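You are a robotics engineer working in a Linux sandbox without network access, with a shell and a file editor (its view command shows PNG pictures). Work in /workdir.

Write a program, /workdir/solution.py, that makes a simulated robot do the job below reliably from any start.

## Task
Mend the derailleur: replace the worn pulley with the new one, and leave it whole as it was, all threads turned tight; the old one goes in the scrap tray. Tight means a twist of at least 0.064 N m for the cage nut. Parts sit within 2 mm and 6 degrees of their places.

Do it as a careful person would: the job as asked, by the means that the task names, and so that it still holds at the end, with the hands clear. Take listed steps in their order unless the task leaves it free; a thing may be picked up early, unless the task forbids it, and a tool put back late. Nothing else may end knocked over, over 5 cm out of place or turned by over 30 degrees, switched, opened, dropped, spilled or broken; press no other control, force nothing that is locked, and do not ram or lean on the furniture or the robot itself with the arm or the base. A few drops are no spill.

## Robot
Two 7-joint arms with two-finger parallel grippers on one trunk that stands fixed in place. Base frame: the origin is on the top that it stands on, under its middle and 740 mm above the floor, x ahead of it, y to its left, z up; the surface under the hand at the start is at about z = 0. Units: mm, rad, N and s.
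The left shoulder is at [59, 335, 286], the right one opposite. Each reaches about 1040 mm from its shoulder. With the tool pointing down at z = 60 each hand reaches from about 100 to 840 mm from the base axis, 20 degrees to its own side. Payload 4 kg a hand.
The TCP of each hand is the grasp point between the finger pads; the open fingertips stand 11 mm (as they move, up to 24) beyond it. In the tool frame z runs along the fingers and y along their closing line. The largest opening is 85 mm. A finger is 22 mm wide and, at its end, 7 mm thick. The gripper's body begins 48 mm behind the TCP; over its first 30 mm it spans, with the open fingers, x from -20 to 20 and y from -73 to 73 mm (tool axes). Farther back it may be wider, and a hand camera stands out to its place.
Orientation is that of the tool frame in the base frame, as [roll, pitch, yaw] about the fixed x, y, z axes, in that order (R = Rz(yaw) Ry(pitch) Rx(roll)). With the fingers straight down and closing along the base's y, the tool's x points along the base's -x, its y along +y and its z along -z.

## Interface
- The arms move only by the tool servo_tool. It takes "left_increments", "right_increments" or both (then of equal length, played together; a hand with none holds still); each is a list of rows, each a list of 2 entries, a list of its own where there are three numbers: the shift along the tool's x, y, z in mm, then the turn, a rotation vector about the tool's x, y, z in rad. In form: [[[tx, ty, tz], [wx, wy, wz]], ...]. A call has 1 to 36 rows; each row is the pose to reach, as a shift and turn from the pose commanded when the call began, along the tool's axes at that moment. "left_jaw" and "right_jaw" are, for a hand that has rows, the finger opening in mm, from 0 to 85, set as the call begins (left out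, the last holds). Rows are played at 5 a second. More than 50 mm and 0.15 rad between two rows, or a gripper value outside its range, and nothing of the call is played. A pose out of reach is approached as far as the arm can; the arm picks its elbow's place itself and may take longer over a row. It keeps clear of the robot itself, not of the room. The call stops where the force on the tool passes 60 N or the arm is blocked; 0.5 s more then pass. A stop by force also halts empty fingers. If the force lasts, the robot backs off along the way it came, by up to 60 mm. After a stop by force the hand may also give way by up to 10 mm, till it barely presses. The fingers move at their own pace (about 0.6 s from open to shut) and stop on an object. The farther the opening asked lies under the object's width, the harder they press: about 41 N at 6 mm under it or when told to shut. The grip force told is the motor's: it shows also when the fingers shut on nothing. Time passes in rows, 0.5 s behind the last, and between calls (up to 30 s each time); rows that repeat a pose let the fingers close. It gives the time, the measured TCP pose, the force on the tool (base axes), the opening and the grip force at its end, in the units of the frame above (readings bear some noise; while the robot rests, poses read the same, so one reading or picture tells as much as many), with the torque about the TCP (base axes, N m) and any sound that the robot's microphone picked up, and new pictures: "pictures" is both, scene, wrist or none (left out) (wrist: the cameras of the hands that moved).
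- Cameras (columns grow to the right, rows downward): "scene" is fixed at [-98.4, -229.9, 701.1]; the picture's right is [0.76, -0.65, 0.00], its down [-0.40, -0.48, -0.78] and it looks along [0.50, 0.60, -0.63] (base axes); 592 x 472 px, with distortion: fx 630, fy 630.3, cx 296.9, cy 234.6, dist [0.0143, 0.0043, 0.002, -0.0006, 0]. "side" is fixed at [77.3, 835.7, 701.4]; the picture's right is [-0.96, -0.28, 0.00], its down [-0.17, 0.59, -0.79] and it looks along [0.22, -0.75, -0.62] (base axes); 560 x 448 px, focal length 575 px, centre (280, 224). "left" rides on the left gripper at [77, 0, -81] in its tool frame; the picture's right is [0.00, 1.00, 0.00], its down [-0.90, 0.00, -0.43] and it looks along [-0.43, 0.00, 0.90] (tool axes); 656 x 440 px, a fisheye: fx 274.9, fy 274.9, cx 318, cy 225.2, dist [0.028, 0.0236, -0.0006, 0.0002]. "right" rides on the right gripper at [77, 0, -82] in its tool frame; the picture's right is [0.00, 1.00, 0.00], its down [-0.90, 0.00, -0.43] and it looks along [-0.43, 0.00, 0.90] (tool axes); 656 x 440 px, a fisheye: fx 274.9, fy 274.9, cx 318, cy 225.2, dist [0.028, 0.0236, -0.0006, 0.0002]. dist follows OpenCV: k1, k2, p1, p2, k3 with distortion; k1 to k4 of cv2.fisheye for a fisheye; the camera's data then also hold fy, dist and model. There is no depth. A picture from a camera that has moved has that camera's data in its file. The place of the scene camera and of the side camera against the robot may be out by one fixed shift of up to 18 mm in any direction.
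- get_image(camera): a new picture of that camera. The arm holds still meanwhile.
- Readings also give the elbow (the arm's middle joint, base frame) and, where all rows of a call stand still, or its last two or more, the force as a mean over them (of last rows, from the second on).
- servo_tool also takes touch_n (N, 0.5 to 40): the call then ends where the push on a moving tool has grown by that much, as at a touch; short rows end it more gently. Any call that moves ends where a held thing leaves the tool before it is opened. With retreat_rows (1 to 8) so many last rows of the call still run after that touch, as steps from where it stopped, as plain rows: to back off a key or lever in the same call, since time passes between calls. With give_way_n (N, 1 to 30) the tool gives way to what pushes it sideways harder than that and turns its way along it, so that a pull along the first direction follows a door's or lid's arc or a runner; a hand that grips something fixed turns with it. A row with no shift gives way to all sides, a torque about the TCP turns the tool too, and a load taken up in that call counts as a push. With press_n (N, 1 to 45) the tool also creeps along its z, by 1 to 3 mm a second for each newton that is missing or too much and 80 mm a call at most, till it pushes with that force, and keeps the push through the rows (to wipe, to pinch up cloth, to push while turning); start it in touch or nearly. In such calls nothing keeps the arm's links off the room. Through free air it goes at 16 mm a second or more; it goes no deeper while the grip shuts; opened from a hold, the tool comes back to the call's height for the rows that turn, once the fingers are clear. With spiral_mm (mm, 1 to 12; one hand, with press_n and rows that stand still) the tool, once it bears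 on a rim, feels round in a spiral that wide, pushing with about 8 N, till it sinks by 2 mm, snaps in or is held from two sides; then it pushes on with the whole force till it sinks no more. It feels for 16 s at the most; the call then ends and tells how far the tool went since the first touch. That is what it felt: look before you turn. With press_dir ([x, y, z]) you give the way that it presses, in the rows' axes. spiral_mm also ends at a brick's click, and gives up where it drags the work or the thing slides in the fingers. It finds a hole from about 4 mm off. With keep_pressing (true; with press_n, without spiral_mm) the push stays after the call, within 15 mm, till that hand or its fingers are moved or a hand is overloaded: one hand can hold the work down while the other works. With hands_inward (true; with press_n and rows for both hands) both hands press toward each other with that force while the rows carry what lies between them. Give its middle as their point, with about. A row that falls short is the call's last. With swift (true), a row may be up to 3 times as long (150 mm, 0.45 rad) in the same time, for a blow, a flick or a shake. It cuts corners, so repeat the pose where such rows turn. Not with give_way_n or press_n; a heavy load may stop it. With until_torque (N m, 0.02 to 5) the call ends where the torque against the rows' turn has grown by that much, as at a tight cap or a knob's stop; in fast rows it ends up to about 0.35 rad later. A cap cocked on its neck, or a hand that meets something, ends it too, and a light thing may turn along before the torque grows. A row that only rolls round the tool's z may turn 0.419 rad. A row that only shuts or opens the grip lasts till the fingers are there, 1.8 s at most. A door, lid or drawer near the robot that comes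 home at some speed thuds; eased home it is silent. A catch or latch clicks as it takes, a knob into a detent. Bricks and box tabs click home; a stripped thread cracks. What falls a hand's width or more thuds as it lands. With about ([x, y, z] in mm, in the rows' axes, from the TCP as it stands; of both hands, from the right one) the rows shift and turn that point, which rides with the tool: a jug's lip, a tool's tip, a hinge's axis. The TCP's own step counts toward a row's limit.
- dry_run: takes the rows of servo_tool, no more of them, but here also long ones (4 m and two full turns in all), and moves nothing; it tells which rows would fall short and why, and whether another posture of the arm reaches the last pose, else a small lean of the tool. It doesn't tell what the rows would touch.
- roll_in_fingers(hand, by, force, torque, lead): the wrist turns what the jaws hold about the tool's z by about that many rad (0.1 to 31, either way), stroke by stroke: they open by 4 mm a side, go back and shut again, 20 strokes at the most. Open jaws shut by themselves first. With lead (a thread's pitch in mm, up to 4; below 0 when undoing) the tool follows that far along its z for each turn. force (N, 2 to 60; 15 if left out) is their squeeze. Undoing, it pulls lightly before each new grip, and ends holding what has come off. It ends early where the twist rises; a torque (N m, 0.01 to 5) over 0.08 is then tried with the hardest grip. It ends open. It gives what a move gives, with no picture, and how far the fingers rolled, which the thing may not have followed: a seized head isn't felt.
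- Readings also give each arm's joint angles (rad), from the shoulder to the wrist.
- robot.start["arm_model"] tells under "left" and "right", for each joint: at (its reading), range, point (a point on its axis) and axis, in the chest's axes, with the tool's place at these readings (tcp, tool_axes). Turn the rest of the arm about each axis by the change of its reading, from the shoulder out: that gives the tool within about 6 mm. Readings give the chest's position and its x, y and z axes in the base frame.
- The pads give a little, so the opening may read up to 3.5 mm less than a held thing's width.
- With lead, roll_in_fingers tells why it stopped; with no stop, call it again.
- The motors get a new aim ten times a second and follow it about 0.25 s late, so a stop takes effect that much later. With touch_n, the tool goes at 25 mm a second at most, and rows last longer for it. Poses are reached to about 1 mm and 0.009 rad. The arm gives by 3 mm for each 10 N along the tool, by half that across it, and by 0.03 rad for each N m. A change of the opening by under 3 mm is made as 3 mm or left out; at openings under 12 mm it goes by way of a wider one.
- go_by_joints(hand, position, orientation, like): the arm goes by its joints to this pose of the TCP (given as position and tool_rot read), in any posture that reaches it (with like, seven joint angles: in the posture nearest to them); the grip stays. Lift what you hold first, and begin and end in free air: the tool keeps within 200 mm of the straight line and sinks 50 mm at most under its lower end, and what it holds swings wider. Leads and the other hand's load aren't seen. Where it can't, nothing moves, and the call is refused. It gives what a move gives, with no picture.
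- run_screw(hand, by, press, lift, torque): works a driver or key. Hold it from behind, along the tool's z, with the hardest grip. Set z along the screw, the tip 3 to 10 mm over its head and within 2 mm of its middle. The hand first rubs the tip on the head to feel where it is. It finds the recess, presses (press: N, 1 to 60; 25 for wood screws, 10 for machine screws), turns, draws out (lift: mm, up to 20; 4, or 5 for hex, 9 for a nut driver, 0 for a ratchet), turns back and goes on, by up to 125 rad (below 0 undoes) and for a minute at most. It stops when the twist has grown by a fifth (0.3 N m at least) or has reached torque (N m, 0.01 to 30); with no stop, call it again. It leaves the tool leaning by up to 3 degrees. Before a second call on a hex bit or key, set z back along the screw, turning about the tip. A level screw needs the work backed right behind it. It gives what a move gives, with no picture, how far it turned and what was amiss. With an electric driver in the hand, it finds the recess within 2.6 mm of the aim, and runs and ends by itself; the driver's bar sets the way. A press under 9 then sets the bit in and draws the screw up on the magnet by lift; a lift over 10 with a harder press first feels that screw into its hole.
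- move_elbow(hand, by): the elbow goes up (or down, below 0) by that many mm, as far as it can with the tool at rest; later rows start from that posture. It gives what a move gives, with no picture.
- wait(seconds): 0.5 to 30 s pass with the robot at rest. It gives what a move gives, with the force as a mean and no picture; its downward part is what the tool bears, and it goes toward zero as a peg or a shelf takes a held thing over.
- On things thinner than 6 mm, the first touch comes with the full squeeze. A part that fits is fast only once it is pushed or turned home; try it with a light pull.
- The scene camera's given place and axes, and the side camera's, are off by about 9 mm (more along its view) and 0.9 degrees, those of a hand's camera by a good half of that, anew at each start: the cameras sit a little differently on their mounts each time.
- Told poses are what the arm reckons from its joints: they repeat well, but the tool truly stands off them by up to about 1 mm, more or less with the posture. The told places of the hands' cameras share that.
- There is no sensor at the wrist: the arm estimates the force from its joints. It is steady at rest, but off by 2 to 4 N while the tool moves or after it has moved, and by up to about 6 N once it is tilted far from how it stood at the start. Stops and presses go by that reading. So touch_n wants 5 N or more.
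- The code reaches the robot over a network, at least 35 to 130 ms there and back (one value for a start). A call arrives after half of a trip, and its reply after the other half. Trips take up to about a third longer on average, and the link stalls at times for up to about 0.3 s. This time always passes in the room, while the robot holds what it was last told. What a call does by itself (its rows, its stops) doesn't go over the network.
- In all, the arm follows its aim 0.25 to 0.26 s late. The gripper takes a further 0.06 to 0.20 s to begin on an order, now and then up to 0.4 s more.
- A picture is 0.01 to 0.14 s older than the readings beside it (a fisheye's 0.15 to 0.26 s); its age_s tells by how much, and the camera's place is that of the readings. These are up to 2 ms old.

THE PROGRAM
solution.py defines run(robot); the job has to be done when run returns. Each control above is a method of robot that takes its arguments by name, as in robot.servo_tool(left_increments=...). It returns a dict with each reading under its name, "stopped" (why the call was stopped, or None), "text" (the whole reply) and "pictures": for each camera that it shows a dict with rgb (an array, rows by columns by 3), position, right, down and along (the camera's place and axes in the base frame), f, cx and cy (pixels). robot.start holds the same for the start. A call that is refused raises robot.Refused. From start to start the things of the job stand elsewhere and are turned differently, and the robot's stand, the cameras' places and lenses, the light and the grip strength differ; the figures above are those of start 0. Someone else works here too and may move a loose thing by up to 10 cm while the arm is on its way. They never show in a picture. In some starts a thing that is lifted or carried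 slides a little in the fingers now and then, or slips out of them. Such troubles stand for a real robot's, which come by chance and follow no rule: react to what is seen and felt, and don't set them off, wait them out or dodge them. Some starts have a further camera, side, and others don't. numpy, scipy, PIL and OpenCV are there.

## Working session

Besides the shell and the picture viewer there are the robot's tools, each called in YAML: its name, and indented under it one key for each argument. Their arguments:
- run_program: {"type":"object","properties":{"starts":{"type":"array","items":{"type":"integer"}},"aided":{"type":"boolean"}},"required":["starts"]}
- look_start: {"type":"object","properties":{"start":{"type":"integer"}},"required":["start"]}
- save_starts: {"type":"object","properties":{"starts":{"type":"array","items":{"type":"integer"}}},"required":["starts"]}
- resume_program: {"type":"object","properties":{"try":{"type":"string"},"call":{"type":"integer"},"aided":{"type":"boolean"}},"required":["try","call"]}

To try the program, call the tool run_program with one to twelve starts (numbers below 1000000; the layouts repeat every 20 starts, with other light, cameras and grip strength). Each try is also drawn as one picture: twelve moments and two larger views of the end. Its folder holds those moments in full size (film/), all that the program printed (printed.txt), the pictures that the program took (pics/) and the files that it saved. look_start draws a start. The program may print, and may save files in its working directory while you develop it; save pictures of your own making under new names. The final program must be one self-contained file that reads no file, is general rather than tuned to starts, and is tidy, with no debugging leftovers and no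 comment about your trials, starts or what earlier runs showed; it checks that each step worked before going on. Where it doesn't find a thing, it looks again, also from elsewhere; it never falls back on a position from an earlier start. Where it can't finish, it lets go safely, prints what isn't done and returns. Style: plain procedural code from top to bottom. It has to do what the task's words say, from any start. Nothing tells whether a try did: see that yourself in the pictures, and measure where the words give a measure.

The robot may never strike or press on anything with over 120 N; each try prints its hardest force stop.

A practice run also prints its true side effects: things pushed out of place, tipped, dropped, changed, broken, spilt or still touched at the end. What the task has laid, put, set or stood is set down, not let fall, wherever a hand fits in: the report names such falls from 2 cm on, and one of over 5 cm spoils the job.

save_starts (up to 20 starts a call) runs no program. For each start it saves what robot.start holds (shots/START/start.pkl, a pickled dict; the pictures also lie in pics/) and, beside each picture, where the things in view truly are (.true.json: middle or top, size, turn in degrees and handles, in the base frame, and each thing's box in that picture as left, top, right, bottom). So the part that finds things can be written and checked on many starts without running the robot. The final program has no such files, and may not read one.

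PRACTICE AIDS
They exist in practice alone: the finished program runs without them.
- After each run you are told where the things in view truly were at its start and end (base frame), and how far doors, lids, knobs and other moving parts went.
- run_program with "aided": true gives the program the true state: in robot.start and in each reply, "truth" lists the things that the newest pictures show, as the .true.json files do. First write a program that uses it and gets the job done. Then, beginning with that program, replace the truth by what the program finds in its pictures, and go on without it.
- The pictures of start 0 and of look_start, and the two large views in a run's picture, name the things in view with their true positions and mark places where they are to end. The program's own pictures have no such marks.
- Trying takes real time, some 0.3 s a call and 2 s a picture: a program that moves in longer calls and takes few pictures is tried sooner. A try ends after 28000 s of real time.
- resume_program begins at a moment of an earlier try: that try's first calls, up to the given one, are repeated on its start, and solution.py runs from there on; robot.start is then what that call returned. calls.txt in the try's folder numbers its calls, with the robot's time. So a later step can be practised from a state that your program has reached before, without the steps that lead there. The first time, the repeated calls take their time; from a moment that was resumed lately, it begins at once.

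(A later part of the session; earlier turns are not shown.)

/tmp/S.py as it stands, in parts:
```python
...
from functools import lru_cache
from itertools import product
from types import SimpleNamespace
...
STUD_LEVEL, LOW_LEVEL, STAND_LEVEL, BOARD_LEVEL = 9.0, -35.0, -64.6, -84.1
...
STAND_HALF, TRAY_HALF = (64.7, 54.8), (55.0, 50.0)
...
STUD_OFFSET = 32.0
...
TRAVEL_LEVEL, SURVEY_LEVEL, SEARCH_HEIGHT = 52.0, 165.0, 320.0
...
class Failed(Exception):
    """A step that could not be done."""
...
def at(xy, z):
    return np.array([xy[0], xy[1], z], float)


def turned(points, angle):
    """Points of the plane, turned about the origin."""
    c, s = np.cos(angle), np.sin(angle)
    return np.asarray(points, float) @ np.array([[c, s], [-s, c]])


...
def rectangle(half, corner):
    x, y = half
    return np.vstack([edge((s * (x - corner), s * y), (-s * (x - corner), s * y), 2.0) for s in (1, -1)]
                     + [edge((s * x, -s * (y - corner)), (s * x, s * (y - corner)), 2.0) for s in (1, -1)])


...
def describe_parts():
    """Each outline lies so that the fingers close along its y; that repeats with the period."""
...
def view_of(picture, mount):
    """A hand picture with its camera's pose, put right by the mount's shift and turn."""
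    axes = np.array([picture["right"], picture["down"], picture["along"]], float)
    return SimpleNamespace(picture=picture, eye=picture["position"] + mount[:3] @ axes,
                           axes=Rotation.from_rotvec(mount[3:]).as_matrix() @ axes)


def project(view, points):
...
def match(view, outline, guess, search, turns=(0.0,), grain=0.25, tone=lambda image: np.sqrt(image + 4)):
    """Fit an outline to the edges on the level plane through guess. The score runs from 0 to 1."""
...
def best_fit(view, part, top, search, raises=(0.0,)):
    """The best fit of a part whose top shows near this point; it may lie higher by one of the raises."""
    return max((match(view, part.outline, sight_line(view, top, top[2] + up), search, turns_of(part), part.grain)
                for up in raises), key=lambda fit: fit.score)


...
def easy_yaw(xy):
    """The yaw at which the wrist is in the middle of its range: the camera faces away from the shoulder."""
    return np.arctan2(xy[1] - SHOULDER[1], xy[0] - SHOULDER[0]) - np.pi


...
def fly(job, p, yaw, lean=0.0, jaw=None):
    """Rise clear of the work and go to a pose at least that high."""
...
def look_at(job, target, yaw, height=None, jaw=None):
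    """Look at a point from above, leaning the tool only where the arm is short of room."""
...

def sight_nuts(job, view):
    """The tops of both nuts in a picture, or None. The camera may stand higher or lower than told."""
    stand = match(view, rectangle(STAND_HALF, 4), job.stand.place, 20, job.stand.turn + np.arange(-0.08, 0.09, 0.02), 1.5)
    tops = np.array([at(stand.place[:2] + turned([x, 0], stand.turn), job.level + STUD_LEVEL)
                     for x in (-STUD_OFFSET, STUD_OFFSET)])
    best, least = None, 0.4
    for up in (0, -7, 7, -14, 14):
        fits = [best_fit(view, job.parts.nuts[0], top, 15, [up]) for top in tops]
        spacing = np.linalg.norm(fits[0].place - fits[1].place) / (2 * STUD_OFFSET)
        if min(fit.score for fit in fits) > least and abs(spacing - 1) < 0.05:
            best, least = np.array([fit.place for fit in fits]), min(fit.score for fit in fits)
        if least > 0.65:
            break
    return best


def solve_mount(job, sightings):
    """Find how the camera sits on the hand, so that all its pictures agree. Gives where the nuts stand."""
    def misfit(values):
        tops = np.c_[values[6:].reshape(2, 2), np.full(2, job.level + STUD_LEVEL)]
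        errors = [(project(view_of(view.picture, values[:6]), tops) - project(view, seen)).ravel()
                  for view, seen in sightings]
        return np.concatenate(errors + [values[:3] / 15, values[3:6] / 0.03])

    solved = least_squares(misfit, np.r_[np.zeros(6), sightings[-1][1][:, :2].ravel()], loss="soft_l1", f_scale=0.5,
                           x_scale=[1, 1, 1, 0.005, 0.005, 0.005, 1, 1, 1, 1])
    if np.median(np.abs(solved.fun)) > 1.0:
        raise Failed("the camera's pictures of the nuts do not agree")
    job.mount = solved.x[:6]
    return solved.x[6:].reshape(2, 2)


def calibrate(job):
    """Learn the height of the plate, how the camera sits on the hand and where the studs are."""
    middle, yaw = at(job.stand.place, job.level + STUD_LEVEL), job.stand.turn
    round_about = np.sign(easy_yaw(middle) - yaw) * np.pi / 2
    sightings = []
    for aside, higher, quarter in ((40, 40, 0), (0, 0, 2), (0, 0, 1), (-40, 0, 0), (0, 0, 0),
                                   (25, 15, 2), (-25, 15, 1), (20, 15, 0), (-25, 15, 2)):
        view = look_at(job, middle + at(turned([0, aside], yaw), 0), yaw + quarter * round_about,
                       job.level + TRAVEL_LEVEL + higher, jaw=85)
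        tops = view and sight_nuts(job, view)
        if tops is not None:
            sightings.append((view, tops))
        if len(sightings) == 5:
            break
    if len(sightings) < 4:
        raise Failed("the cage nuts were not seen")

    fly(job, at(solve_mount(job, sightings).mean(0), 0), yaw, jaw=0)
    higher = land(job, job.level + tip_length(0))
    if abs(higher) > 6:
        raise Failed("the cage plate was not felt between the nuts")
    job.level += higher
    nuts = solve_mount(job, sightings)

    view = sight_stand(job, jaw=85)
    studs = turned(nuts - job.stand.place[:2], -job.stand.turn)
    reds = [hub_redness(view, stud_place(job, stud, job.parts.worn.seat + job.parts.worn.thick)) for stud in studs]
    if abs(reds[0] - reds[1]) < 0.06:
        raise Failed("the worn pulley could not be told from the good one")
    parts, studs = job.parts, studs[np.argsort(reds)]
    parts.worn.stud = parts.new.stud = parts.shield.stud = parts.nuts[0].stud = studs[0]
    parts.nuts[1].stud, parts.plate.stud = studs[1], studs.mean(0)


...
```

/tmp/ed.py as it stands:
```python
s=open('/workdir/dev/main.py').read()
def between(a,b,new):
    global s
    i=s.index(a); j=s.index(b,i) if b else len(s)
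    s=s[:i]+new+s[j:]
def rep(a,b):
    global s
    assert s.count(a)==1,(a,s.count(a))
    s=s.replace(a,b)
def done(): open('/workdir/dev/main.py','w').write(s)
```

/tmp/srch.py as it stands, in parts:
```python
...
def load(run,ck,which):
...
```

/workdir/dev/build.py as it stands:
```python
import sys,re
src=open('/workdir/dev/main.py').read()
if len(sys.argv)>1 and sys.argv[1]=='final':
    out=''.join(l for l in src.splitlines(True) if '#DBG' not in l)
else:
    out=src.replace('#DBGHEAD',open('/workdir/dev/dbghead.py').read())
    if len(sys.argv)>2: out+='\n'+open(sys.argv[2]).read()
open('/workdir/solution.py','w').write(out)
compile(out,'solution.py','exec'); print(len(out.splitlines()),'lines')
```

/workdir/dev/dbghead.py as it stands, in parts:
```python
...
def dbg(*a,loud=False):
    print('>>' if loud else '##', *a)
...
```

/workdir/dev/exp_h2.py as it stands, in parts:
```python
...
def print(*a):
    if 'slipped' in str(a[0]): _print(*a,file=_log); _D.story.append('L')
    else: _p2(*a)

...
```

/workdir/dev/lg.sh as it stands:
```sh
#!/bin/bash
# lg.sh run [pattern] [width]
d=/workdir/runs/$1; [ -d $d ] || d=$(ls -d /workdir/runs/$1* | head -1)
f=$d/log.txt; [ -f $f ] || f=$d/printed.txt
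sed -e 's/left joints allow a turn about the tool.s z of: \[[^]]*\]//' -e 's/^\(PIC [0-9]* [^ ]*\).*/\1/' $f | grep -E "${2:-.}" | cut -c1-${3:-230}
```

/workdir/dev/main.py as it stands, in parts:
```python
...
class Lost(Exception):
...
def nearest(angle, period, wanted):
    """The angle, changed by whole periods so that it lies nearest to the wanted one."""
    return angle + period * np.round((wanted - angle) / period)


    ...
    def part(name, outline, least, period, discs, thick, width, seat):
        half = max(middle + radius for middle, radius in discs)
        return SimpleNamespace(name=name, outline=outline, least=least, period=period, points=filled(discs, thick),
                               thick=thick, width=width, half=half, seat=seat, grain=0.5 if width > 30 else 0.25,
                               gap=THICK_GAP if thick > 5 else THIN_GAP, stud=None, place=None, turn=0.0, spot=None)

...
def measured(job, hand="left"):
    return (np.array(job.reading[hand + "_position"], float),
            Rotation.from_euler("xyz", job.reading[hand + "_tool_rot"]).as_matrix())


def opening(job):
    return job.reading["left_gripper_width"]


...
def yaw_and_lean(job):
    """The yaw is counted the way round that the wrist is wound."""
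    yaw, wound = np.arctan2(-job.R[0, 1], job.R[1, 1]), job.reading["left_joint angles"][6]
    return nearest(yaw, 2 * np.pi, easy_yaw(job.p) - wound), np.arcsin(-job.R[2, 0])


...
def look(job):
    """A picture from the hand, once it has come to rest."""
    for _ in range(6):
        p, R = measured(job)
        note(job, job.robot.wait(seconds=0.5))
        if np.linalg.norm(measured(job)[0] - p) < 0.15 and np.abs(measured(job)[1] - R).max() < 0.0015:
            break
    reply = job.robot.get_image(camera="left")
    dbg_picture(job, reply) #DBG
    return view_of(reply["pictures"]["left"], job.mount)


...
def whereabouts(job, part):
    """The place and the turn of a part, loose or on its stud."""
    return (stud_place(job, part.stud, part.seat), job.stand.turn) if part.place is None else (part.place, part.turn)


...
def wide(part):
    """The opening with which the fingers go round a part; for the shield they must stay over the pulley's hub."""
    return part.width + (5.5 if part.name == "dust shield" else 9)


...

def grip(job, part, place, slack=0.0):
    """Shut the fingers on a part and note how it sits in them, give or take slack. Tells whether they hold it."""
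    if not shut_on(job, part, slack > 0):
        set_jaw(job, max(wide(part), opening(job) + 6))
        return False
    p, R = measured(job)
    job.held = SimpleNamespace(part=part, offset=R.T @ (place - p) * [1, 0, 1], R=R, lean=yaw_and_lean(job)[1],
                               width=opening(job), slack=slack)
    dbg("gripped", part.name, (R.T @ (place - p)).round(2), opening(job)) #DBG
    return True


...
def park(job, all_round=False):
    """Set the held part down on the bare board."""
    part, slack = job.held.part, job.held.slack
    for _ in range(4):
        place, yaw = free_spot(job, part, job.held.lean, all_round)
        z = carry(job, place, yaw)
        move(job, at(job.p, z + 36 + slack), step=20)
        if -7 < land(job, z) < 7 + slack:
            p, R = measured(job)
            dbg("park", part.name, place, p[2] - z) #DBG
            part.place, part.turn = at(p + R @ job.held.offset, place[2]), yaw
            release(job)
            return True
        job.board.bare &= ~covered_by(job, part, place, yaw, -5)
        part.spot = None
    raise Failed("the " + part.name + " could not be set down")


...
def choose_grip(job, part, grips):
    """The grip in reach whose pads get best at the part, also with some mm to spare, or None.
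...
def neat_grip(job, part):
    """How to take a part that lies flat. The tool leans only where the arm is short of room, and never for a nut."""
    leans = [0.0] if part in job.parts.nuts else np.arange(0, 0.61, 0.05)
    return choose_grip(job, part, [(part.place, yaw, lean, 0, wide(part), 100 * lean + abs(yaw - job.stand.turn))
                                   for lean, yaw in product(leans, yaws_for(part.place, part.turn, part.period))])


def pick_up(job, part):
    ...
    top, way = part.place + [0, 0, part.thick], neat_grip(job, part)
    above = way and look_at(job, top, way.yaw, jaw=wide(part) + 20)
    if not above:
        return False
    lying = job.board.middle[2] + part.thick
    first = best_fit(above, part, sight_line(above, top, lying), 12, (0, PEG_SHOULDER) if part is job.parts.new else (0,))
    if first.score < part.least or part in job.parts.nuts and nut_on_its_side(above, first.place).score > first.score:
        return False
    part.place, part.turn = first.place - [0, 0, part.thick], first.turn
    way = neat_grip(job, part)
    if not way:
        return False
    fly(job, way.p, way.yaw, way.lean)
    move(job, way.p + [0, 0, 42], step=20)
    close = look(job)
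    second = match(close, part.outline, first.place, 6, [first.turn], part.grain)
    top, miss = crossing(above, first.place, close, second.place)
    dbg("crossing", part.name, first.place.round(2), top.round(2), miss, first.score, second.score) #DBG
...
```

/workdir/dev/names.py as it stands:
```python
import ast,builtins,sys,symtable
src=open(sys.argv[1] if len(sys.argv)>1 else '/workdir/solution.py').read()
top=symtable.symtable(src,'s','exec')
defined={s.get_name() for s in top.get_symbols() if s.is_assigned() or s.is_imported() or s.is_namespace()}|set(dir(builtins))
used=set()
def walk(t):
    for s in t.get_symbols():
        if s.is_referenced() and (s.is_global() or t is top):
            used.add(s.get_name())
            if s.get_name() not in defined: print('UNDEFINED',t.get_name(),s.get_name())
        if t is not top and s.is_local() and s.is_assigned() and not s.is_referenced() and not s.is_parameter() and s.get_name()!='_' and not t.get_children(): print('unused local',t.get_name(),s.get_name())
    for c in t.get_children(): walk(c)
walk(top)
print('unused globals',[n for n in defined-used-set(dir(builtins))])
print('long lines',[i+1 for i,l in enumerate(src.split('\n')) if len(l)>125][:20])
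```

View /workdir/runs/027_start302/film.png

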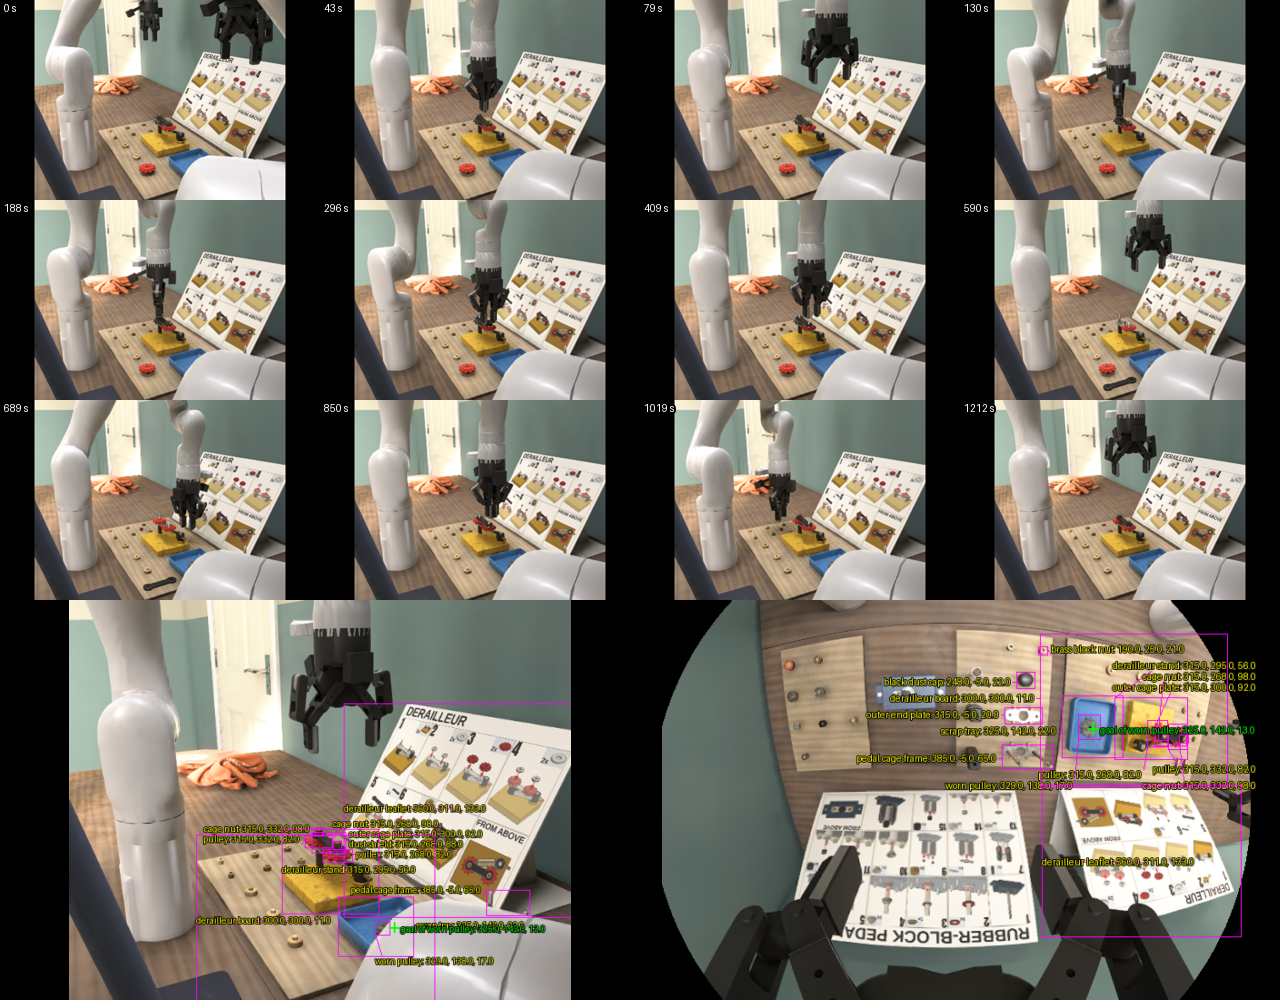

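```bash
cd /workdir; cp solution.py dev/final_v9.py; ls runs/027_start302; ls runs/027_start302/pics | wc -l; grep roll_in runs/027_start302/calls.txt | cut -c1-220; echo; dev/lg.sh 026_start220 'fit.*pick_up.*score|crossing|ground|attempt.*shield|in hand|put on|spiral|gripped dust|on stud' 150 | sed 's/handle\///g' | tail -32; python3 - <<'EOF'
import json,glob,collections
c=collections.Counter()
for f in glob.glob('/workdir/shots/*/pics/*.true.json'):
    T=json.load(open(f)); T=T if isinstance(T,list) else T.get('things',T)
    for t in T:
        if 'shield' in t['name'] or 'cage plate' in t['name']: c[(t['name'],t['centre'][2],t.get('tilt'),tuple(sorted(t)))]+=1
for k in c: print(k,c[k])
EOF
```

```text
calls.txt
film
film.png
pics
printed.txt
solution.py
202
598 967.0 s roll_in_fingers
599 978.4 s roll_in_fingers
684 1145.8 s roll_in_fingers
685 1156.8 s roll_in_fingers

## attempt 6 dust shield take False
   fit 170 1 pick_up/best_fit/<genexpr>/match [359.95 434.57  13.56] -3.297 score 0.06
## attempt 7 dust shield take False
## gripped dust shield [ 0.18 -0.01 23.84] 23.6
## attempt 8 dust shield take False
## attempt 9 dust shield fish False
## gripped dust shield [ 6.06  0.36 23.62] 23.6
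## attempt 10 dust shield fish True
   fit 193 1 pick_up/best_fit/<genexpr>/match [347.46 453.86  13.56] -0.432 score 0.82
   fit 194 1 pick_up/match [354.21 453.63  13.56] -1.518 score 0.78
## crossing dust shield [347.46 453.86  13.56] [349.01 454.1   22.49] 0.5618608564406533 0.8150941775139936 0.782680052613794
## attempt 11 dust shield take False
## gripped dust shield [-0.21  0.09 23.82] 23.6
## attempt 12 dust shield fish True
   fit 202 1 pick_up/best_fit/<genexpr>/match [347.94 453.41  13.56] -1.067 score 0.85
   fit 203 1 pick_up/match [354.29 453.06  13.56] -2.443 score 0.77
## crossing dust shield [347.94 453.41  13.56] [349.45 453.85  22.04] 0.8974223010046314 0.8463010959928138 0.766366586790321
## attempt 13 dust shield take False
## gripped dust shield [-0.04 -0.08 24.02] 22.8
## attempt 14 dust shield fish True
   fit 211 1 pick_up/best_fit/<genexpr>/match [346.22 453.52  13.56] -0.349 score 0.82
   fit 212 1 pick_up/match [352.45 453.01  13.56] -2.118 score 0.73
## crossing dust shield [346.22 453.52  13.56] [347.77 454.    21.84] 0.9907544910086583 0.8190358417124517 0.7333704140161654
## attempt 15 dust shield take False
## gripped dust shield [-0.04 -0.36 24.02] 23.6
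## attempt 16 dust shield fish True
   fit 220 1 pick_up/best_fit/<genexpr>/match [348.26 453.68  13.56] -0.571 score 0.86
   fit 221 1 pick_up/match [354.64 453.21  13.56] -1.980 score 0.74
## crossing dust shield [348.26 453.68  13.56] [349.8  454.11  22.07] 0.9420645467014496 0.8557174892982887 0.7434494720018197
## attempt 17 dust shield take False
  File "solution.py", line 1491, in handle
  File "solution.py", line 1264, in handle
('dust shield', 88.0, 0, ('centre', 'foot_top_z', 'name', 'size', 'tilt', 'yaw')) 87
('outer cage plate', 92.0, 0, ('box', 'centre', 'foot_top_z', 'name', 'size', 'tilt', 'yaw')) 80
('dust shield', 88.0, 0, ('box', 'centre', 'foot_top_z', 'name', 'size', 'tilt', 'yaw')) 61
('dust shield', 77.0, 0, ('centre', 'foot_top_z', 'name', 'size', 'tilt', 'yaw')) 27
('dust shield', 77.0, 0, ('box', 'centre', 'foot_top_z', 'name', 'size', 'tilt', 'yaw')) 9
```

```bash
cd /workdir && dev/lg.sh 026_start220 '.' 200 | grep -B9 -A3 '^PIC 221' | sed 's/handle\///g'; grep -h 'calibrated' runs/026_start220/log.txt | tail -1 | cut -c1-250; python3 - <<'EOF'
import glob,re,numpy as np
for f in sorted(glob.glob('runs/02[1-6]_*/log.txt')):
    v=[]
    for l in open(f):
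        if l.startswith('## crossing') and 'new pulley' not in l:
            n=[float(x) for x in re.findall(r'-?\d+\.\d*',l)]; v.append(n[5]-n[2])
    if v and np.abs(v).max()>2.5: print(f[5:17],np.round(v,1))
EOF
ls runs/027_start302/pics | grep png | tail -42 | tr '\n' ' '
```

```text
  2115.3 rt2667 pick_up/look_at/fly/fly/move p[310.3 454.3 146.6] e[-0.  -0.2  0.5] F[-1.0, 0.9, 0.7] Tz-0.02 w48.4/0.0 J 
  2116.1 rt2668 pick_up/look_at/fly/fly p[310.3 454.2 145.8] e[-0.  -0.3 -0.3] F[-0.7, 0.5, 0.8] Tz0.07 w48.4/0.1 J[-0.47, 0.2, -0.0, 2.26, 0.0, 0.69, 0.5] 
PIC 220 pick_up/look_at/look
   fit 220 1 pick_up/best_fit/<genexpr>/match [348.26 453.68  13.56] -0.571 score 0.86
## grip choice (array([348.258, 453.681,  33.75 ]), np.float64(-0.31), np.float64(0.0), 28.5) 1.290360140041365
  2120.5 rt2671 pick_up/fly/fly/move p[330.  454.5 145.9] e[-0.1  0.4 -0.2] F[-0.8, 0.2, 1.0] Tz-0.02 w48.4/0.1 J 
  2123.2 rt2672 pick_up/fly/fly/move p[348.7 453.6 146. ] e[ 0.4 -0.1 -0.1] F[-0.6, 0.6, 1.0] Tz0.05 w48.4/0.0 J 
  2125.4 rt2673 pick_up/fly/fly p[348.2 453.4 146.4] e[-0.1 -0.3  0.3] F[-0.1, 0.2, -1.5] Tz0.11 w48.4/0.2 J[-0.37, 0.26, 0.04, 2.17, -0.02, 0.72, -2.4] 
  2126.8 rt2674 pick_up/move p[348.1 453.6  75.4] e[-0.2 -0.1 -0.3] F[0.5, -0.9, 0.1] Tz0.19 w48.4/0.0 J 
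PIC 221 pick_up/look
   fit 221 1 pick_up/match [354.64 453.21  13.56] -1.980 score 0.74
## crossing dust shield [348.26 453.68  13.56] [349.8  454.11  22.07] 0.9420645467014496 0.8557174892982887 0.7434494720018197
## attempt 17 dust shield take False
## calibrated 94.06364791498325 [ -0.954  -0.459  11.421  -0.005  -0.002  -0.    315.048 327.887 315.439 264.045] [  0.5  -0.1  -0.1   0.1   0.1 -16.8  -0.1 -19.9 -19.4  21.3  -1.5  60.5  -0.2   0.3   0.6  -0.3   0.7  -0.2   0.1   0.2  -0.1  -0.    0
021_start106 [ 2.3  3.8 -0.9 -1.2]
021_start110 [2.5 3.2 0.9 0.2]
021_start128 [-0.9 -2.3 -2.6  9.6 -1.7]
022_start141 [ 3.1 -0.4  0.   2.9 -0.4 -0.9]
022_start143 [-3.3  0.   2.7 -0.8  2.7]
022_start144 [ 0.1  1.9 -0.4  9.3]
022_start149 [-4.3 -1.3 -2.6 -2.7 -0.8 -2.7 -2.7]
022_start151 [-1.1 -1.   0.7 -1.9  3.1  3.9]
023_start170 [-1.4 -0.8 -0.5 -0.  -3.3  1.9 -0.1 -1.7]
023_start171 [-1.2  0.7  0.9 -5.2  2.3  1.1  5.   0.8  5.   4.8  2.6  1.6 -1.1  1.6]
024_start180 [-3.4 -2.3 -2.2 -0.5 -1.4 -0.2 -1.6 -0.9 -2.8 -1.5 -1.9 -2.2 -2.6]
024_start181 [ 0.1 -0.1  0.5  1.  -0.2 -2.   1.5  0.7  0.3 -2.7 -0.7 -0.8]
024_start183 [-3.8 -2.4 -2.1]
024_start186 [-0.8 -1.2  8.7  0.4 -1.3  0.8 -0.3 -0.6 -1.3 -1.7  0.1 -0.1 -2.2 -0.3
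  0.3]
024_start190 [-1.4 -2.1 -0.4 -3.6 -1.8 -1.9 -1.2 -0.1 -1.6]
024_start191 [-1.9 -2.2 -1.4 -0.4 -1.4 -2.  -0.2  0.5 -2.8  1.7 -1.6 -2.8 -0.1  0.8]
024_start194 [ 0.   1.   1.2  2.4 -1.4  0.2  3.5  0.3]
025_start206 [-2.3  1.   1.3 -7.7 -5.8 -1.1 -1.9]
025_start209 [ 0.4  2.   2.8 -0.7  0.8 -1.6]
026_start220 [4.8 1.2 2.6 2.  2.1 1.4 1.2 2.  8.9 8.5 8.3 8.5]
026_start223 [-1.8 -1.5 -2.6 -2.1 -2.7 -2.  -3.6  0.3]
026_start224 [-1.7 -2.6  1.2 -1.2 -1.6 -1.2  1.7]
026_start226 [-3.4 -1.6 -2.1]
466_left.png 470_left.png 474_left.png 478_left.png 483_left.png 489_left.png 501_left.png 513_left.png 519_left.png 523_left.png 527_left.png 532_left.png 536_left.png 541_left.png 547_left.png 559_left.png 571_left.png 575_left.png 581_left.png 585_left.png 589_left.png 593_left.png 599_left.png 605_left.png 617_left.png 663_left.png 667_left.png 672_left.png 676_left.png 680_left.png 684_left.png 689_left.png 695_left.png 706_left.png 752_left.png 758_left.png 762_left.png 768_left.png 777_left.png 781_left.png 786_left.png 791_left.png 
```

```bash
cd /workdir && python3 - <<'EOF'
import glob,re,numpy as np
N=0
for f in sorted(glob.glob('runs/0[12]?_*/log.txt')):
    t=open(f).read(); m=re.findall(r'## calibrated ([\d.]+) \[([^\]]*)\] \[([^\]]*)\]',t)
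    if not m: continue
    N+=1; x=np.array(m[-1][1].split(),float); r=np.array(m[-1][2].split(),float)[:-6]
    if len(x)<10: continue
    mid=x[6:10].reshape(2,2).mean(0); err=(mid-[15,0]+25)%50-25
    if np.abs(r).max()>1.2 or np.abs(err).max()>1.2: print(f[5:17],err.round(1),np.abs(r).reshape(-1,4).max(1))
print(N)
EOF
dev/lg.sh 026_start220 'fit [2-6] .*calibrate' 130 | sed 's/calibrate.//'
```

```text
022_start144 [ 0.8 -2.5] [ 0.4 11.1 63.6  0.4  0.5]
022_start149 [-0.2  0.3] [ 0.2  0.9  0.6 26.4  0.1]
023_start174 [-1.4  0.3] [0.2 0.6 0.2 0.5 0.2]
025_start206 [-0.3  0.1] [0.2 0.9 1.1 0.2 1.3]
026_start220 [ 0.2 -4. ] [ 0.5 19.9 60.5  0.6  0.7]
79
   fit 2 1 sight_nuts/match [311.8  301.21  29.  ] -1.571 score 0.67
   fit 2 2 sight_nuts/best_fit/<genexpr>/match [312.65 331.98 102.6 ] 0.531 score 0.98
   fit 2 3 sight_nuts/best_fit/<genexpr>/match [313.41 263.48 102.6 ] 0.510 score 0.88
   fit 2 4 sight_nuts/best_fit/<genexpr>/match [310.32 332.27  95.6 ] 0.529 score 0.93
   fit 2 5 sight_nuts/best_fit/<genexpr>/match [311.87 261.13  95.6 ] 0.509 score 0.80
   fit 2 6 sight_nuts/best_fit/<genexpr>/match [314.39 331.62 109.6 ] 0.523 score 0.98
   fit 2 7 sight_nuts/best_fit/<genexpr>/match [315.02 266.05 109.6 ] 0.534 score 0.91
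   fit 3 1 sight_nuts/match [311.04 298.77  29.  ] -1.564 score 0.55
   fit 3 2 sight_nuts/best_fit/<genexpr>/match [314.13 336.78 102.6 ] 0.512 score 0.73
   fit 3 3 sight_nuts/best_fit/<genexpr>/match [314.14 267.33 102.6 ] 0.495 score 0.94
   fit 3 4 sight_nuts/best_fit/<genexpr>/match [314.45 341.7   95.6 ] 0.546 score 0.60
   fit 3 5 sight_nuts/best_fit/<genexpr>/match [314.27 267.33  95.6 ] 0.559 score 0.67
   fit 3 6 sight_nuts/best_fit/<genexpr>/match [314.21 334.19 109.6 ] 0.497 score 0.83
   fit 3 7 sight_nuts/best_fit/<genexpr>/match [314.5  267.99 109.6 ] 0.529 score 0.97
   fit 4 1 sight_nuts/match [331.91 302.02  29.  ] -1.574 score 0.54
   fit 4 2 sight_nuts/best_fit/<genexpr>/match [327.29 320.36 102.6 ] 0.811 score 0.48
   fit 4 3 sight_nuts/best_fit/<genexpr>/match [346.16 260.78 102.6 ] 1.258 score 0.61
   fit 4 4 sight_nuts/best_fit/<genexpr>/match [326.4  321.37  95.6 ] 0.856 score 0.49
   fit 4 5 sight_nuts/best_fit/<genexpr>/match [346.33 258.92  95.6 ] 0.878 score 0.58
   fit 4 6 sight_nuts/best_fit/<genexpr>/match [328.56 319.6  109.6 ] 0.939 score 0.53
   fit 4 7 sight_nuts/best_fit/<genexpr>/match [345.62 262.77 109.6 ] 1.088 score 0.64
   fit 4 8 sight_nuts/best_fit/<genexpr>/match [325.73 322.42  88.6 ] 0.906 score 0.46
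   fit 4 9 sight_nuts/best_fit/<genexpr>/match [346.72 256.34  88.6 ] 0.555 score 0.54
   fit 4 10 sight_nuts/best_fit/<genexpr>/match [317.8  332.58 116.6 ] 0.554 score 0.53
   fit 4 11 sight_nuts/best_fit/<genexpr>/match [343.23 267.62 116.6 ] 0.523 score 0.62
   fit 5 1 sight_nuts/match [314.96 302.32  29.  ] -1.569 score 0.56
   fit 5 2 sight_nuts/best_fit/<genexpr>/match [319.82 333.5  102.6 ] 0.536 score 0.79
   fit 5 3 sight_nuts/best_fit/<genexpr>/match [320.06 263.42 102.6 ] 0.592 score 0.58
   fit 5 4 sight_nuts/best_fit/<genexpr>/match [322.25 334.54  95.6 ] 0.561 score 0.70
   fit 5 5 sight_nuts/best_fit/<genexpr>/match [322.36 260.08  95.6 ] -0.045 score 0.51
   fit 5 6 sight_nuts/best_fit/<genexpr>/match [317.15 332.21 109.6 ] 0.547 score 0.94
   fit 5 7 sight_nuts/best_fit/<genexpr>/match [317.14 266.02 109.6 ] 0.492 score 0.64
   fit 5 8 sight_nuts/best_fit/<genexpr>/match [324.68 335.52  88.6 ] 0.539 score 0.68
   fit 5 9 sight_nuts/best_fit/<genexpr>/match [327.34 256.7   88.6 ] 0.704 score 0.47
   fit 5 10 sight_nuts/best_fit/<genexpr>/match [314.74 331.6  116.6 ] 0.526 score 0.97
   fit 5 11 sight_nuts/best_fit/<genexpr>/match [314.86 269.03 116.6 ] 0.527 score 0.76
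   fit 6 1 sight_nuts/match [312.67 302.44  29.  ] -1.558 score 0.56
   fit 6 2 sight_nuts/best_fit/<genexpr>/match [315.55 332.88 102.6 ] 0.529 score 0.95
   fit 6 3 sight_nuts/best_fit/<genexpr>/match [315.74 263.03 102.6 ] 0.528 score 0.54
   fit 6 4 sight_nuts/best_fit/<genexpr>/match [315.44 333.94  95.6 ] 0.548 score 0.71
   fit 6 5 sight_nuts/best_fit/<genexpr>/match [315.78 263.96  95.6 ] 0.575 score 0.44
   fit 6 6 sight_nuts/best_fit/<genexpr>/match [315.53 332.   109.6 ] 0.531 score 0.96
   fit 6 7 sight_nuts/best_fit/<genexpr>/match [316.11 265.98 109.6 ] 0.546 score 0.68
```

```bash
cd /workdir && python3 - <<'EOF'
import pickle,numpy as np,cv2
ims=[pickle.load(open('runs/026_start220/v%03d.pkl'%k,'rb'))['pic']['rgb'][0:260,170:470,::-1] for k in (3,4,6)]
ims2=[cv2.imread('runs/027_start302/pics/%d_left.png'%k)[0:260,170:470] for k in (501,513,791)]
cv2.imwrite('/tmp/a.png',cv2.resize(np.vstack([np.hstack(ims),np.hstack(ims2)]),None,fx=1.4,fy=1.4,interpolation=cv2.INTER_CUBIC))
EOF
```

```text
(no output)
```

View /tmp/a.png

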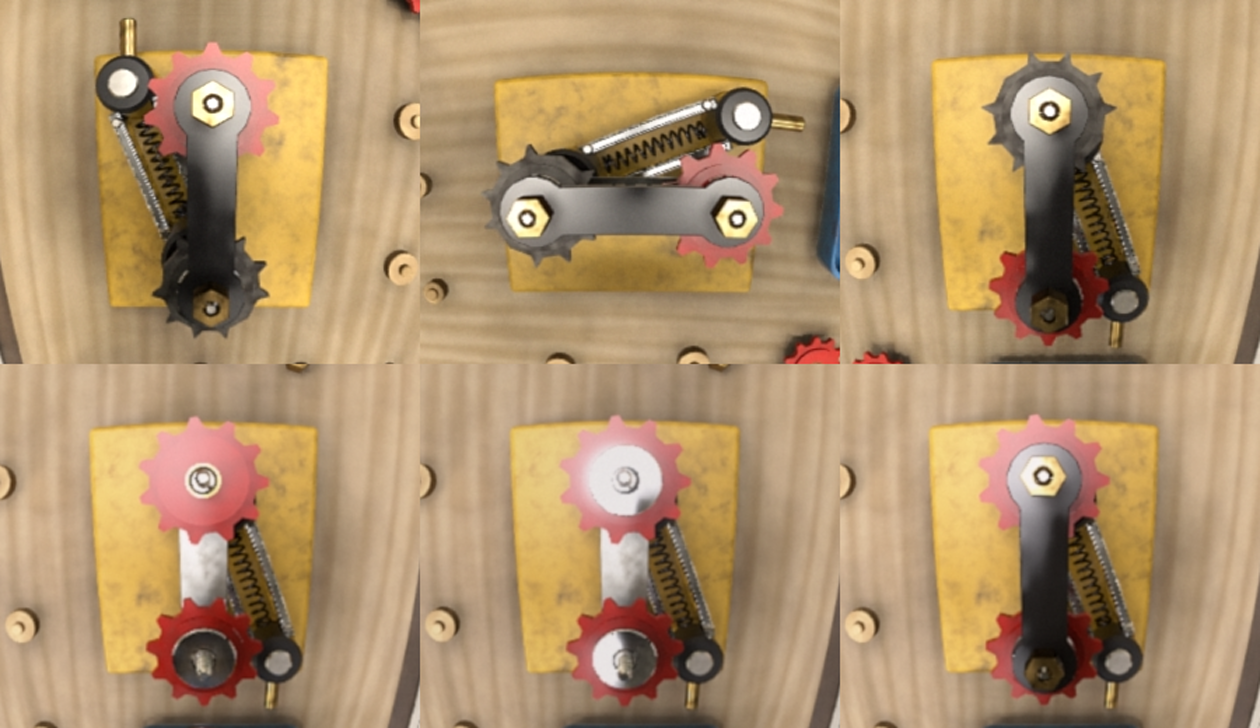

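```bash
cd /workdir && cat > /tmp/e8.py <<'EOF'
exec(open('/tmp/ed.py').read())
between('def sight_nuts(','    fly(job, at(solve_mount(job, sightings).mean(0), 0), yaw, jaw=0)','''def sight_nuts(job, view):
    """The tops of both nuts in a picture, or None. The camera may stand higher or lower than told."""
    turns = job.stand.turn + np.arange(-0.08, 0.09, 0.02)
    stand = match(view, rectangle(STAND_HALF, 4), job.stand.place, 20, turns, 1.5, yellow_tone)
    tops = np.array([at(stand.place[:2] + turned([x, 0], stand.turn), job.level + STUD_LEVEL)
                     for x in (-STUD_OFFSET, STUD_OFFSET)])
    best, least = None, 0.4
    for up in (0, -7, 7, -14, 14):
        fits = [best_fit(view, job.parts.nuts[0], top, 15, [up]) for top in tops]
        amiss = np.linalg.norm(fits[1].place - fits[0].place - (tops[1] - tops[0]))
        if min(fit.score for fit in fits) > least and amiss < 4:
            best, least = np.array([fit.place for fit in fits]), min(fit.score for fit in fits)
        if least > 0.65:
            break
    return best


def solve_mount(job, sightings):
    """How the camera sits on the hand and where the nuts stand, and by how many pixels the pictures then disagree."""
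    def misfit(values):
        tops = np.c_[values[6:].reshape(2, 2), np.full(2, job.level + STUD_LEVEL)]
        errors = [(project(view_of(view.picture, values[:6]), tops) - project(view, seen)).ravel()
                  for view, seen, _ in sightings]
        return np.concatenate(errors + [values[:3] / 15, values[3:6] / 0.03])

    solved = least_squares(misfit, np.r_[np.zeros(6), sightings[-1][1][:, :2].ravel()], loss="soft_l1", f_scale=0.5,
                           x_scale=[1, 1, 1, 0.005, 0.005, 0.005, 1, 1, 1, 1])
    dbg("calibrated", job.level, solved.x.round(4), solved.fun.round(1)) #DBG
    return SimpleNamespace(mount=solved.x[:6], nuts=solved.x[6:].reshape(2, 2), error=np.abs(solved.fun).max())


def agreeing_sightings(job):
    """Look at the nuts from several sides, until five pictures agree; two of them must be taken with the hand turned."""
    middle, yaw = at(job.stand.place, job.level + STUD_LEVEL), job.stand.turn
    round_about = np.sign(easy_yaw(middle) - yaw) * np.pi / 2
    sightings = []
    for aside, higher, quarters in ((40, 40, 0), (0, 0, 2), (0, 0, 1), (-40, 0, 0), (0, 0, 0), (-25, 15, 1),
                                    (25, 15, 2), (20, 15, 0), (-25, 15, 2), (25, 25, 1), (-20, 25, 0)):
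        view = look_at(job, middle + at(turned([0, aside], yaw), 0), yaw + quarters * round_about,
                       job.level + TRAVEL_LEVEL + higher, jaw=85)
        tops = view and sight_nuts(job, view)
        if tops is None:
            continue
        sightings.append((view, tops, quarters > 0))
        for five in combinations(sightings, 5):
            if sum(is_turned for *_, is_turned in five) >= 2 and solve_mount(job, five).error < 2:
                return five
    raise Failed("the cage nuts were not seen alike from all sides")


def calibrate(job):
    """Learn the height of the plate, how the camera sits on the hand and where the studs are."""
    sightings = agreeing_sightings(job)
''')
rep('fly(job, at(solve_mount(job, sightings).mean(0), 0), yaw, jaw=0)','fly(job, at(solve_mount(job, sightings).nuts.mean(0), 0), job.stand.turn, jaw=0)')
rep('''    nuts = solve_mount(job, sightings)

''','''    solved = solve_mount(job, sightings)
    job.mount = solved.mount

''')
rep('studs = turned(nuts - job.stand.place[:2]','studs = turned(solved.nuts - job.stand.place[:2]')
rep('from itertools import product','from itertools import combinations, product')
done()
EOF
python3 /tmp/e8.py && python3 dev/build.py final && python3 dev/names.py | tail -1 && cp solution.py /tmp/S.py
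cat > /tmp/cal.py <<'EOF'
import sys,glob,pickle,time,re,os; os.environ['OMP_NUM_THREADS']='1'; sys.path.insert(0,'/tmp')
from S import *
from multiprocessing import Pool
def one(d):
    V=[pickle.load(open(f,'rb')) for f in sorted(glob.glob(d+'/v0[01]?.pkl'))[:12]]
    V=[v for v in V if v['where'].startswith('calibrate/look_at')]
    if len(V)<5 or 'stand' not in V[0]: return None
    job=SimpleNamespace(stand=V[0]['stand'],level=93.6,parts=describe_parts())
    S=[(w,sight_nuts(job,w),0) for w in (view_of(v['pic'],np.zeros(6)) for v in V)]
    miss=[k for k,s in enumerate(S) if s[1] is None]; S=[s for s in S if s[1] is not None]
    t=time.time(); r=solve_mount(job,S); t=time.time()-t
    return d[-12:],len(V),miss,round(r.error,1),((r.nuts.mean(0)-[15,0]+25)%50-25).round(1),round(t,2)
if __name__=='__main__':
    R=[r for r in Pool(os.cpu_count()).map(one,sorted(glob.glob('/workdir/runs/0[12]?_*'))) if r]
    print(len(R),'runs; rms',np.sqrt(np.mean([r[4]**2 for r in R],0)))
    for r in R:
        if r[1]>5 or r[2] or r[3]>1.0 or np.abs(r[4]).max()>1.1 or r[0][-3:] in('144','149','220'): print(r)
EOF
nproc; time python3 /tmp/cal.py
```

```text
1416 lines
long lines []
2
82 runs; rms [0.41876706 0.32572621]
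('/017_start15', 5, [], np.float64(1.1), array([ 0.4, -0.3]), 0.04)
('021_start102', 6, [], np.float64(1.0), array([-0.4, -0.2]), 0.06)
('021_start103', 5, [], np.float64(1.1), array([0.2, 0.3]), 0.05)
('021_start109', 6, [], np.float64(0.7), array([0.1, 0.1]), 0.07)
('021_start113', 6, [], np.float64(0.7), array([-0.2,  0.4]), 0.07)
('022_start141', 5, [], np.float64(1.1), array([-0. ,  0.3]), 0.04)
('022_start143', 8, [], np.float64(1.0), array([0.3, 0.1]), 0.08)
('022_start144', 5, [], np.float64(1.0), array([ 0.7, -0.3]), 0.05)
('022_start149', 5, [], np.float64(0.5), array([-0.2,  0.2]), 0.03)
('023_start174', 5, [], np.float64(0.6), array([-1.4,  0.3]), 0.04)
('025_start206', 5, [], np.float64(1.1), array([-0.3,  0.1]), 0.04)
('025_start213', 5, [], np.float64(1.3), array([ 0.1, -0. ]), 0.03)
('026_start220', 5, [], np.float64(0.7), array([-0., -0.]), 0.05)
real	0m27.333s
user	0m39.799s
sys	0m8.676s
```

```bash
cd /workdir && cat > /tmp/e9.py <<'EOF'
exec(open('/tmp/ed.py').read())
rep('''    p, R = measured(job)
    job.held = SimpleNamespace(part=part, offset=R.T @ (place - p) * [1, 0, 1], R=R, lean=yaw_and_lean(job)[1],
                               width=opening(job), slack=slack)
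''','''    (p, R), (yaw, lean) = measured(job), yaw_and_lean(job)
    job.held = SimpleNamespace(part=part, offset=R.T @ (place - p) * [1, 0, 1], R=R, lean=lean, width=opening(job),
                               slack=slack, end_for_end=end_for_end(job, part, yaw))
''')
rep('''def grip(job, part, place, slack=0.0):''','''def end_for_end(job, part, yaw):
    """Tells whether a grip at this yaw takes the plate the other way round than it came off."""
    return part is job.parts.plate and np.cos(yaw - whereabouts(job, part)[1]) < 0


def grip(job, part, place, slack=0.0):''')
rep('at(p + R @ job.held.offset, place[2]), yaw\n','at(p + R @ job.held.offset, place[2]), yaw + np.pi * job.held.end_for_end\n')
rep('''    return choose_grip(job, part, [(part.place, yaw, lean, 0, wide(part), 100 * lean + abs(yaw - job.stand.turn))
''','''    return choose_grip(job, part, [(part.place, yaw, lean, 0, wide(part),
                                    100 * lean + abs(yaw - job.stand.turn) + 10 * end_for_end(job, part, yaw))
''')
rep('''    part.place, part.turn = first.place - [0, 0, part.thick], first.turn
''','''    part.place, part.turn = first.place - [0, 0, part.thick], nearest(first.turn, np.pi, part.turn)
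''')
done()
EOF
python3 /tmp/e9.py && python3 dev/build.py final && python3 dev/names.py | tail -1 && cp dev/main.py dev/main_v10.py
sed -i 's/        print(.ALL OK.)/        handle(job,P.plate,put_on); print("ALL OK")/' dev/exp_h2.py; tail -8 dev/exp_h2.py; python3 dev/build.py dbg dev/exp_h2.py
```

```text
1422 lines
long lines []
        for part in (P.plate,P.shield): handle(job,part,park); survey(job)
        for k in (0,1,0):
            tip_nut(job,P.nuts[k]); handle(job,P.nuts[k],park); survey(job)
        _handle(job,P.shield,stray); handle(job,P.shield,put_on)
        handle(job,P.plate,put_on); print("ALL OK")
    except Exception as e:
        print('Not finished',repr(e)); dbg_failure(job)
    let_go(job)
1564 lines
```

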